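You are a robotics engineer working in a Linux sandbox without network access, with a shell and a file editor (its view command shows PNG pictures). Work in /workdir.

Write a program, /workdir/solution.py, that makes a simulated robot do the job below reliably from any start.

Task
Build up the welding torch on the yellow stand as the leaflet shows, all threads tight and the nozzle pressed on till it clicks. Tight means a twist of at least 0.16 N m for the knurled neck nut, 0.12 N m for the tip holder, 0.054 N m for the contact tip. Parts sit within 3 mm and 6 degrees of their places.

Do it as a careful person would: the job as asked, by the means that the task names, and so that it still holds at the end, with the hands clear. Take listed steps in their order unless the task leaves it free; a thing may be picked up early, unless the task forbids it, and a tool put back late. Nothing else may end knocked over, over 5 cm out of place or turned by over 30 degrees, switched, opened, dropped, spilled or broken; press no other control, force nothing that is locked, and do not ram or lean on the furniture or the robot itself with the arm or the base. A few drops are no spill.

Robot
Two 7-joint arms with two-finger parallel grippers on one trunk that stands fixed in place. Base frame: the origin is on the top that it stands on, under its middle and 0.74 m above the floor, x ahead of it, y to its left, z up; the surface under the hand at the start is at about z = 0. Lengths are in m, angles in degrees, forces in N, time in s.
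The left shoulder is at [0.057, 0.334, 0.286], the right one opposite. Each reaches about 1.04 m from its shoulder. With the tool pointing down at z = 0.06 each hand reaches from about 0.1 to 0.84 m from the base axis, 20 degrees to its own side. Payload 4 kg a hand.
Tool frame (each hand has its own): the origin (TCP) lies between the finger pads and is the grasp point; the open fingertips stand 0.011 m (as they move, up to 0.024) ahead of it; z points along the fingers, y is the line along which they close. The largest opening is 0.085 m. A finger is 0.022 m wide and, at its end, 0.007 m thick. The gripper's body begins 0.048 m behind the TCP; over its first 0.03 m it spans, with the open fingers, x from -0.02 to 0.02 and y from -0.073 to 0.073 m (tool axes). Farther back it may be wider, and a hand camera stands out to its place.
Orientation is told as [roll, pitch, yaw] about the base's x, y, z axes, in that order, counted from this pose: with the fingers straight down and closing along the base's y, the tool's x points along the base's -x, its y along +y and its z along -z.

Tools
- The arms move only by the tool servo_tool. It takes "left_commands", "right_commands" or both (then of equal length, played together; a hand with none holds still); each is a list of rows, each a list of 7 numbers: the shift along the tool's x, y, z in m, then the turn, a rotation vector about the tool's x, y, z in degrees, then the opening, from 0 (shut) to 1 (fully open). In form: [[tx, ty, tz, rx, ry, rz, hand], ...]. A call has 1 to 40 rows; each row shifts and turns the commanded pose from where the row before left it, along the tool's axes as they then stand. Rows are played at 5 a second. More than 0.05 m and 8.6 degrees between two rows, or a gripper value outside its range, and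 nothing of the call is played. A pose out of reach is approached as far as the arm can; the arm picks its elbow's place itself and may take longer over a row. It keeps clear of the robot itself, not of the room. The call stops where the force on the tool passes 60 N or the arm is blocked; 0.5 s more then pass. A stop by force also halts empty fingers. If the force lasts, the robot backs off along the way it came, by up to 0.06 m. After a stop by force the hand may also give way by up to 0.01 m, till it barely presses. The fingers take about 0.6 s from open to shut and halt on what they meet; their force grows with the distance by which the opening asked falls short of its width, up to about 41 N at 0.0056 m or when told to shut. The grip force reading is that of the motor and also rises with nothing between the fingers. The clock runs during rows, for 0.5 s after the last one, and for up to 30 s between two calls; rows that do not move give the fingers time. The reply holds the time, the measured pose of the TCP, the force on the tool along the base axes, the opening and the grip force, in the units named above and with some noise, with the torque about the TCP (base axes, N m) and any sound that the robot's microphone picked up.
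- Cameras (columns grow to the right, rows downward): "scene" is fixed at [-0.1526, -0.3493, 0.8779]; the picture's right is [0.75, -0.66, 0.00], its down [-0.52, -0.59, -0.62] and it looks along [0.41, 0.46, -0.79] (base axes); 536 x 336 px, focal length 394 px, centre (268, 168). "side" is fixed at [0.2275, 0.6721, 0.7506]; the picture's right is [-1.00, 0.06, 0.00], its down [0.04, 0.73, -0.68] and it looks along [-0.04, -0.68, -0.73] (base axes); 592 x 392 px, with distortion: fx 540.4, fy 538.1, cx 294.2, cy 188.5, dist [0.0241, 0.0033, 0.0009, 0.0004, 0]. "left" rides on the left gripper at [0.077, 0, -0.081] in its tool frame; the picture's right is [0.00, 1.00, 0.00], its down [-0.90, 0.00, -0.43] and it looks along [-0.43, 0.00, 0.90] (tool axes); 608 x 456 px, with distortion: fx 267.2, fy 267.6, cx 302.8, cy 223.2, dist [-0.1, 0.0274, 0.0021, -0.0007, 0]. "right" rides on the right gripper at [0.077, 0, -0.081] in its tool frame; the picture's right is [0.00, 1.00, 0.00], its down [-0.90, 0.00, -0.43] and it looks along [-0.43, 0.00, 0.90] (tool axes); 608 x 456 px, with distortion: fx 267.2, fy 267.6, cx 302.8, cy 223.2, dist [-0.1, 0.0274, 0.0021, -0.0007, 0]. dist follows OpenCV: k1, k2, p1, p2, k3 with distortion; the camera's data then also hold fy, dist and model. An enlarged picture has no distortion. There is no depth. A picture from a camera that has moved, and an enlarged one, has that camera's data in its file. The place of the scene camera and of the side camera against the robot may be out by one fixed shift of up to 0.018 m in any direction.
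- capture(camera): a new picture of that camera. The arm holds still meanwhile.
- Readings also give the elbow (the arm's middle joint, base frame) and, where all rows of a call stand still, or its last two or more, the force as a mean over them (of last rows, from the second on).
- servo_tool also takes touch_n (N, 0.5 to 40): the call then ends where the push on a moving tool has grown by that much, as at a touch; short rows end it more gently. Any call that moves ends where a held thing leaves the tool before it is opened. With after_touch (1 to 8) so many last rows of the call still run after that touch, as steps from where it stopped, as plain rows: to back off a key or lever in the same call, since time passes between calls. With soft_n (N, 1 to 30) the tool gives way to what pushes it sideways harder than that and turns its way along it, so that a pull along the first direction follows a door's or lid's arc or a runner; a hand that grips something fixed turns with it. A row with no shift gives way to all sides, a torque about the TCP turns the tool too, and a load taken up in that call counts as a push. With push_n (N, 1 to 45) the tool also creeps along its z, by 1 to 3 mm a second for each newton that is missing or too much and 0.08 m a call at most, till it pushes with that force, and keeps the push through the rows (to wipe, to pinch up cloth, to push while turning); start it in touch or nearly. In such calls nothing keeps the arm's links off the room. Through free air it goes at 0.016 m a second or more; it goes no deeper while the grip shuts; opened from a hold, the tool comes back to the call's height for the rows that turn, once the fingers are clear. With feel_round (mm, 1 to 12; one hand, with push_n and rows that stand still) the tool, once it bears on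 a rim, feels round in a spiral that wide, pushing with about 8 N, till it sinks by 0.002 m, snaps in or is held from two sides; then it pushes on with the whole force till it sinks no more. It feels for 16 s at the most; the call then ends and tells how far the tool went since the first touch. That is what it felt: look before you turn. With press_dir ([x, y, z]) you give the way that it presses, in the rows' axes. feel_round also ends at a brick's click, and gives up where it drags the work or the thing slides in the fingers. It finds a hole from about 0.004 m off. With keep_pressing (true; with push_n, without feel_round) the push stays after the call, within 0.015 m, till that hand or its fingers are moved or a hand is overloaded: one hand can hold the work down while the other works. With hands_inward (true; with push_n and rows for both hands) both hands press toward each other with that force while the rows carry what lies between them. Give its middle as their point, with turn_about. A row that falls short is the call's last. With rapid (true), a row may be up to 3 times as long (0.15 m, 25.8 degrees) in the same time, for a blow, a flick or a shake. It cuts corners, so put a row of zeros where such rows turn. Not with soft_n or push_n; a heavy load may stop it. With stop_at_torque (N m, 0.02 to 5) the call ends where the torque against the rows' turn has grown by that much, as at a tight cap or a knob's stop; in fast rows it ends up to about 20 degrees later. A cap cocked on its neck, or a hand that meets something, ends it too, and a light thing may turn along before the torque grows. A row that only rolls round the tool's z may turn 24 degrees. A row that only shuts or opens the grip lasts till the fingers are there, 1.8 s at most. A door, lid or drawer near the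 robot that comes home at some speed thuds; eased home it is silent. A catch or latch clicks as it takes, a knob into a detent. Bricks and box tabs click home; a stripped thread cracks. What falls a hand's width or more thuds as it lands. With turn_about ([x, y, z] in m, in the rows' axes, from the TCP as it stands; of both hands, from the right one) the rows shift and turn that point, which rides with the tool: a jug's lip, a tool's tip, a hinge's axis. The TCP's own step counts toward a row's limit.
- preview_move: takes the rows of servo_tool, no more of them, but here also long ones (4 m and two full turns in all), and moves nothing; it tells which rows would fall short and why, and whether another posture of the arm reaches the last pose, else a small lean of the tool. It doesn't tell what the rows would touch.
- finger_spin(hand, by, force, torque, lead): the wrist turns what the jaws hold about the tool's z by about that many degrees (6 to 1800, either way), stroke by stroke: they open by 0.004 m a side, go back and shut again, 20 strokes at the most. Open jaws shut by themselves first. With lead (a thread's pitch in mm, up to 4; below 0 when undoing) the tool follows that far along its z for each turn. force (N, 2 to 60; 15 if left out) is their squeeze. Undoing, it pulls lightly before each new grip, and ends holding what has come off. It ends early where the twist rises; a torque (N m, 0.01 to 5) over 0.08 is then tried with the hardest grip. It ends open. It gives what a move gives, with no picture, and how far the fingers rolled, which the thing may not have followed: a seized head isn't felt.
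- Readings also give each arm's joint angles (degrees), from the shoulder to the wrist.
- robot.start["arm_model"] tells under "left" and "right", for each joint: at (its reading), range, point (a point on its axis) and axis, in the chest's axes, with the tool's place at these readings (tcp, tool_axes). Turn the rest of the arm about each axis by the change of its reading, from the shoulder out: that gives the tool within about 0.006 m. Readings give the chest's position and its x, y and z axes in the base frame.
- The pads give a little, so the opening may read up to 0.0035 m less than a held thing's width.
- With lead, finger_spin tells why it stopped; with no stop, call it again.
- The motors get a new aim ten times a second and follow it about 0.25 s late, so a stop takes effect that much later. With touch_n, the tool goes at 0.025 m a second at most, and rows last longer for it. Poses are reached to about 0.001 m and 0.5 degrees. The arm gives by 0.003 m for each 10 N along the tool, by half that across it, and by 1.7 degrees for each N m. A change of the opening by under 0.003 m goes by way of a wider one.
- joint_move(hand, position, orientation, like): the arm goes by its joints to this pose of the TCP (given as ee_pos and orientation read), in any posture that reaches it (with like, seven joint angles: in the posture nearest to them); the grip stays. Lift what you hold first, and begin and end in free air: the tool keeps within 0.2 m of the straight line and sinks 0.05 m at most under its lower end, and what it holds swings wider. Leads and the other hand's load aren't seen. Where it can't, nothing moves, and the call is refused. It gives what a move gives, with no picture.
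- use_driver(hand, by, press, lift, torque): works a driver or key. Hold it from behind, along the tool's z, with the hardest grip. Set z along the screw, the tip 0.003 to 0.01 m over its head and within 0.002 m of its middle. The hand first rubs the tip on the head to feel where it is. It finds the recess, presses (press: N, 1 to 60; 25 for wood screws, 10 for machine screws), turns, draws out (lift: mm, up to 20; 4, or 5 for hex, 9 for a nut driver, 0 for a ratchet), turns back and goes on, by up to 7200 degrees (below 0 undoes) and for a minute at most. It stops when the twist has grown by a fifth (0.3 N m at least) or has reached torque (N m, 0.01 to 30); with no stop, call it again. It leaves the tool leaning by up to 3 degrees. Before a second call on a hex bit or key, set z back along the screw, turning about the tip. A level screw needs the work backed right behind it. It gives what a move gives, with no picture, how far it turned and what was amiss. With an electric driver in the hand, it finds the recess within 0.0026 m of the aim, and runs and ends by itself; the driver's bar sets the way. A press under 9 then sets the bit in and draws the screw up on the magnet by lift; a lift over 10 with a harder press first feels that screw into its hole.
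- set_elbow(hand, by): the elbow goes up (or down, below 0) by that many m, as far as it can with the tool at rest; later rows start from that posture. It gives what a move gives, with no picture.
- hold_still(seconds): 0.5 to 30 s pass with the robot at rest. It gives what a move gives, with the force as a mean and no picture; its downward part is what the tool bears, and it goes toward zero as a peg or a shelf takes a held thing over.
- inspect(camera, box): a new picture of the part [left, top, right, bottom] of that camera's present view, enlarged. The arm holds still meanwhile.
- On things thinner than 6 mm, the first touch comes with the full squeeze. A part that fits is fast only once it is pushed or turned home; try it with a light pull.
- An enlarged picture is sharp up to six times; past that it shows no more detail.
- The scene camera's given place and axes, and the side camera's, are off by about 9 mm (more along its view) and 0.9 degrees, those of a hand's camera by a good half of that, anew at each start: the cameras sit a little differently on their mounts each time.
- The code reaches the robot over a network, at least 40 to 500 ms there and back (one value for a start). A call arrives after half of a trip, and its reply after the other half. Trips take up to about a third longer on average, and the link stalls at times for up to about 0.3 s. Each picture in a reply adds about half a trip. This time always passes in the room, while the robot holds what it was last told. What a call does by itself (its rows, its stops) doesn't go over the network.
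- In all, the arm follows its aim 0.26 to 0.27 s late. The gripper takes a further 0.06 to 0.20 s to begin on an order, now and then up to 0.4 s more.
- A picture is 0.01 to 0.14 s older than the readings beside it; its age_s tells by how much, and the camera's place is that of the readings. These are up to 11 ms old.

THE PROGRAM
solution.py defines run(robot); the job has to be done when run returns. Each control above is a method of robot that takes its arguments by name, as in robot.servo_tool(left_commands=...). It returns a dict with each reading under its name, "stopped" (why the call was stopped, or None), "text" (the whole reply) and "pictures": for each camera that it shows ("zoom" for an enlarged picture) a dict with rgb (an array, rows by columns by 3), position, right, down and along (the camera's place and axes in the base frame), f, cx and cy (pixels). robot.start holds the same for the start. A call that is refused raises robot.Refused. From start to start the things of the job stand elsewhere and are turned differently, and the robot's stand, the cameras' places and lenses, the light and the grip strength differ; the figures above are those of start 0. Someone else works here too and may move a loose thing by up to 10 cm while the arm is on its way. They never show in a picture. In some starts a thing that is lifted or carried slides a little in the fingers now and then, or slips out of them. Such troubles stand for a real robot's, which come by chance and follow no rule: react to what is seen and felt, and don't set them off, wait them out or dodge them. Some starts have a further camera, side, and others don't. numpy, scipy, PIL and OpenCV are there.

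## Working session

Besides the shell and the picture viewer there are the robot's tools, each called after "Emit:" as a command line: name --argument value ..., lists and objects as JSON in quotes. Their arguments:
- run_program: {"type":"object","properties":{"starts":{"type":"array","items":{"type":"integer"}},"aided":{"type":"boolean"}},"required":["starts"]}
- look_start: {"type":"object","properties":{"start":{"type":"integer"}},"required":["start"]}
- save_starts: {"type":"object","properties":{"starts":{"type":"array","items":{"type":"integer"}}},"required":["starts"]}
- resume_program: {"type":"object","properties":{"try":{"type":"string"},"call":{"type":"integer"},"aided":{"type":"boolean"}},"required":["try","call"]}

Start 0 reads:
time: 0.0
left_ee_pos: [0.4069, 0.2138, 0.3751]
left_orientation: [0.0, 0.0, 0.0]
left_wrist_force: [0.2, -0.2, -0.1]
left_torque: [0.02, 0.03, -0.05]
left_width: 0.0854
left_gripper_force: 0.0
left_joint angles: [-36.2, 22.3, -79.5, 84.8, 21.9, 90.8, 137.9]
left_elbow: [0.1797, 0.4279, 0.6787]
right_ee_pos: [0.4161, -0.1959, 0.3496]
right_orientation: [0.1, -0.1, 0.0]
right_wrist_force: [0.3, -0.9, -0.4]
right_torque: [0.02, -0.03, 0.0]
right_width: 0.0854
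right_gripper_force: 0.0
right_joint angles: [-25.5, 18.5, -62.9, 86.9, 16.5, 84.6, 142.3]
right_elbow: [0.1736, -0.3917, 0.6868]
chest position: [0.0001, -0.0001, 0.2858]
chest axes: [[1.0, 0.0, 0.0], [0.0, 1.0, 0.0], [0.0, 0.0, 1.0]]
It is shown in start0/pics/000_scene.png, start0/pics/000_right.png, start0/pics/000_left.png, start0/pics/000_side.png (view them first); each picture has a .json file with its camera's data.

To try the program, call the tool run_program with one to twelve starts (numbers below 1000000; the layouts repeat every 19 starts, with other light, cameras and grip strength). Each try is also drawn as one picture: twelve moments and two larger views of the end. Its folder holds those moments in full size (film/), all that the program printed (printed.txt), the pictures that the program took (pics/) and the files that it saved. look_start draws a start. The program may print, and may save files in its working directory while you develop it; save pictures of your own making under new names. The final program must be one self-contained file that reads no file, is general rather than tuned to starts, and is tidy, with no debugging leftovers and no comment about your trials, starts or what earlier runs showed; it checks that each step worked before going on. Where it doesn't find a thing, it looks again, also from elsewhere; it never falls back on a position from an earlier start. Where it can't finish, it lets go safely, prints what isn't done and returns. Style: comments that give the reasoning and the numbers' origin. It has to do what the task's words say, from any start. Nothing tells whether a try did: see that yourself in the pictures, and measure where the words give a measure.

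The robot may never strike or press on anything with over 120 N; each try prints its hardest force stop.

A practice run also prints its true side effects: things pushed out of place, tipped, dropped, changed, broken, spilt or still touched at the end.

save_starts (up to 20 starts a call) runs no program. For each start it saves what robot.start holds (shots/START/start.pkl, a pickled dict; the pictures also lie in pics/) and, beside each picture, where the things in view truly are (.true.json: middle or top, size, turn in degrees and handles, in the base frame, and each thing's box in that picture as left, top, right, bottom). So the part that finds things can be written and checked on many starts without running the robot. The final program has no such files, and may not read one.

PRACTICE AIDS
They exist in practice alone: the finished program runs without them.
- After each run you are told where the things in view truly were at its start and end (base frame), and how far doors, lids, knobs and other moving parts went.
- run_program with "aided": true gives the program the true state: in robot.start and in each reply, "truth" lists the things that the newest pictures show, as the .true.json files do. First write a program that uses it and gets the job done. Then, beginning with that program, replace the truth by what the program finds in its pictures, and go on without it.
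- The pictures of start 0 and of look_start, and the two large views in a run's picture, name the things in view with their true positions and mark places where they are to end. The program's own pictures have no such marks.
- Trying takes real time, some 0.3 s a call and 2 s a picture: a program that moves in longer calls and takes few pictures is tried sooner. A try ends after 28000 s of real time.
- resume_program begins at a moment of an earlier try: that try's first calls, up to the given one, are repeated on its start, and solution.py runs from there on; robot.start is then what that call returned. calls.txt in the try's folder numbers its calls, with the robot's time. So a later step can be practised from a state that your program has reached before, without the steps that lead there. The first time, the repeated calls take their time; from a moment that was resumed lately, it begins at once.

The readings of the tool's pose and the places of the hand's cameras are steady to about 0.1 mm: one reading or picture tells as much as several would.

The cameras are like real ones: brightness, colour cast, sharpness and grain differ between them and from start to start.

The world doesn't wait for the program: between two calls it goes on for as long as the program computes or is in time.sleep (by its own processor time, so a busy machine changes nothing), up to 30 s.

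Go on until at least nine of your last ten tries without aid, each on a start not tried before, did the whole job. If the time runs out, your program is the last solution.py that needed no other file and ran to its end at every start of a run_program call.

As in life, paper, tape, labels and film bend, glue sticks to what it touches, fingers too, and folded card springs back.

```bash
cd /workdir; ls -laR . | head -50; cat start0/pics/*.json; nproc; free -g; python3 -c "import cv2,scipy,numpy;print(cv2.__version__,scipy.__version__,numpy.__version__)"
```

```text
.:
total 16
drwxr-xr-x  4 agent agent 4096 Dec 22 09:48 .
drwxr-xr-x 22 root  root  4096 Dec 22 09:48 ..
drwxr-xr-x  2 agent agent 4096 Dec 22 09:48 pics
drwxr-xr-x  3 agent agent 4096 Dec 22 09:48 start0

./pics:
total 8
drwxr-xr-x 2 agent agent 4096 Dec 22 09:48 .
drwxr-xr-x 4 agent agent 4096 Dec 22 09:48 ..

./start0:
total 12
drwxr-xr-x 3 agent agent 4096 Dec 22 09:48 .
drwxr-xr-x 4 agent agent 4096 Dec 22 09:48 ..
drwxr-xr-x 2 agent agent 4096 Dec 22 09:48 pics

./start0/pics:
total 1212
drwxr-xr-x 2 agent agent   4096 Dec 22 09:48 .
drwxr-xr-x 3 agent agent   4096 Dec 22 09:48 ..
-rw-r--r-- 1 agent agent    272 Jan  1  1970 000_left.json
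-rw-r--r-- 1 agent agent 331871 Jan  1  1970 000_left.png
-rw-r--r-- 1 agent agent    266 Jan  1  1970 000_right.json
-rw-r--r-- 1 agent agent 325455 Jan  1  1970 000_right.png
-rw-r--r-- 1 agent agent    196 Jan  1  1970 000_scene.json
-rw-r--r-- 1 agent agent 259774 Jan  1  1970 000_scene.png
-rw-r--r-- 1 agent agent    275 Jan  1  1970 000_side.json
-rw-r--r-- 1 agent agent 287748 Jan  1  1970 000_side.png
{"position": [0.3286, 0.2147, 0.457], "right": [0.0016, 1.0, -0.0009], "down": [0.9024, -0.0011, 0.4308], "along": [0.4308, -0.0015, -0.9024], "f": 267.2, "cx": 302.8, "cy": 223.2, "fy": 267.6, "dist": [-0.1, 0.0274, 0.0021, -0.0007, 0], "model": "radial", "age_s": 0.025}{"position": [0.3398, -0.1955, 0.431], "right": [0.0017, 1.0, 0.0009], "down": [0.902, -0.0019, 0.4317], "along": [0.4317, 0.0, -0.902], "f": 267.2, "cx": 302.8, "cy": 223.2, "fy": 267.6, "dist": [-0.1, 0.0274, 0.0021, -0.0007, 0], "model": "radial", "age_s": 0.042}{"position": [-0.1526, -0.3493, 0.8779], "right": [0.748, -0.6637, 0.0], "down": [-0.5212, -0.5874, -0.619], "along": [0.4109, 0.463, -0.7854], "f": 393.9, "cx": 268.0, "cy": 168.0, "age_s": 0.04}{"position": [0.2275, 0.6721, 0.7506], "right": [-0.9983, 0.0582, 0.0], "down": [0.0426, 0.7298, -0.6823], "along": [-0.0397, -0.6811, -0.7311], "f": 540.4, "cx": 294.2, "cy": 188.5, "fy": 538.1, "dist": [0.0241, 0.0033, 0.0009, 0.0004, 0], "model": "radial", "age_s": 0.039}2
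               total        used        free      shared  buff/cache   available
Mem:               3           0           3           0           0           3
Swap:              0           0           0
4.12.0 1.16.1 2.3.5
```

View /workdir/start0/pics/000_scene.png

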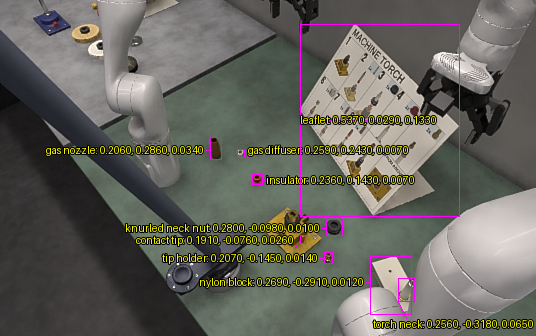

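View /workdir/start0/pics/000_right.png

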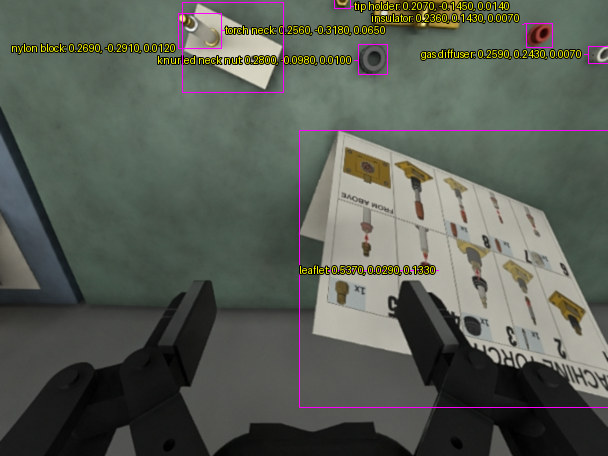

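View /workdir/start0/pics/000_left.png

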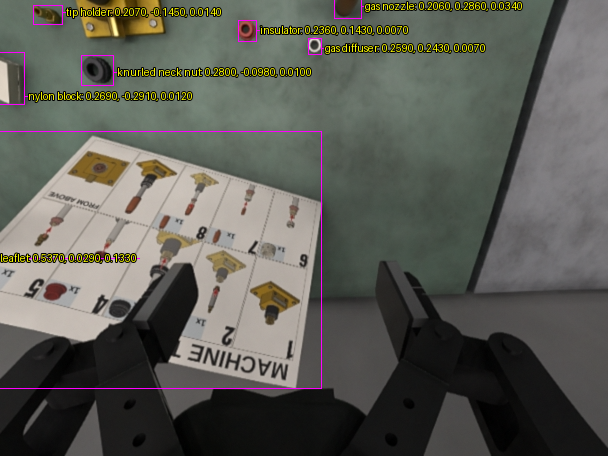

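View /workdir/start0/pics/000_side.png

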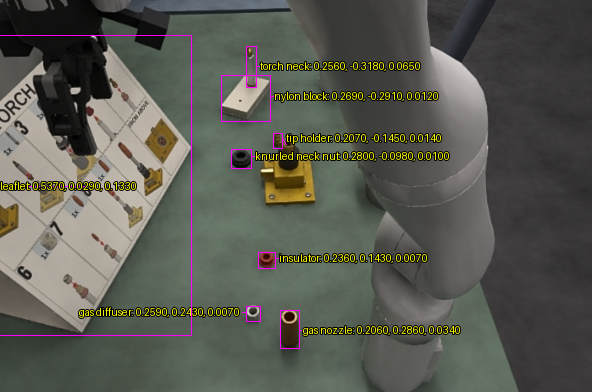

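Emit:
save_starts --starts '[0,1,2,3,4,5,6,7,8,9,10,11,12,13,14,15,16,17,18,19]'

```text
shots/0: start.pkl, pics/000_scene.true.json, pics/000_right.true.json, pics/000_left.true.json, pics/000_side.true.json
shots/1: start.pkl, pics/000_scene.true.json, pics/000_right.true.json, pics/000_left.true.json, pics/000_side.true.json
shots/2: start.pkl, pics/000_scene.true.json, pics/000_right.true.json, pics/000_left.true.json, pics/000_side.true.json
shots/3: start.pkl, pics/000_scene.true.json, pics/000_right.true.json, pics/000_left.true.json, pics/000_side.true.json
shots/4: start.pkl, pics/000_scene.true.json, pics/000_right.true.json, pics/000_left.true.json, pics/000_side.true.json
shots/5: start.pkl, pics/000_scene.true.json, pics/000_right.true.json, pics/000_left.true.json, pics/000_side.true.json
shots/6: start.pkl, pics/000_scene.true.json, pics/000_right.true.json, pics/000_left.true.json, pics/000_side.true.json
shots/7: start.pkl, pics/000_scene.true.json, pics/000_right.true.json, pics/000_left.true.json, pics/000_side.true.json
shots/8: start.pkl, pics/000_scene.true.json, pics/000_right.true.json, pics/000_left.true.json, pics/000_side.true.json
shots/9: start.pkl, pics/000_scene.true.json, pics/000_right.true.json, pics/000_left.true.json, pics/000_side.true.json
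shots/10: start.pkl, pics/000_scene.true.json, pics/000_right.true.json, pics/000_left.true.json, pics/000_side.true.json
shots/11: start.pkl, pics/000_scene.true.json, pics/000_right.true.json, pics/000_left.true.json, pics/000_side.true.json
shots/12: start.pkl, pics/000_scene.true.json, pics/000_right.true.json, pics/000_left.true.json, pics/000_side.true.json
shots/13: start.pkl, pics/000_scene.true.json, pics/000_right.true.json, pics/000_left.true.json, pics/000_side.true.json
shots/14: start.pkl, pics/000_scene.true.json, pics/000_right.true.json, pics/000_left.true.json, pics/000_side.true.json
shots/15: start.pkl, pics/000_scene.true.json, pics/000_right.true.json, pics/000_left.true.json, pics/000_side.true.json
shots/16: start.pkl, pics/000_scene.true.json, pics/000_right.true.json, pics/000_left.true.json, pics/000_side.true.json
shots/17: start.pkl, pics/000_scene.true.json, pics/000_right.true.json, pics/000_left.true.json, pics/000_side.true.json
shots/18: start.pkl, pics/000_scene.true.json, pics/000_right.true.json, pics/000_left.true.json, pics/000_side.true.json
shots/19: start.pkl, pics/000_scene.true.json, pics/000_right.true.json, pics/000_left.true.json, pics/000_side.true.json
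```

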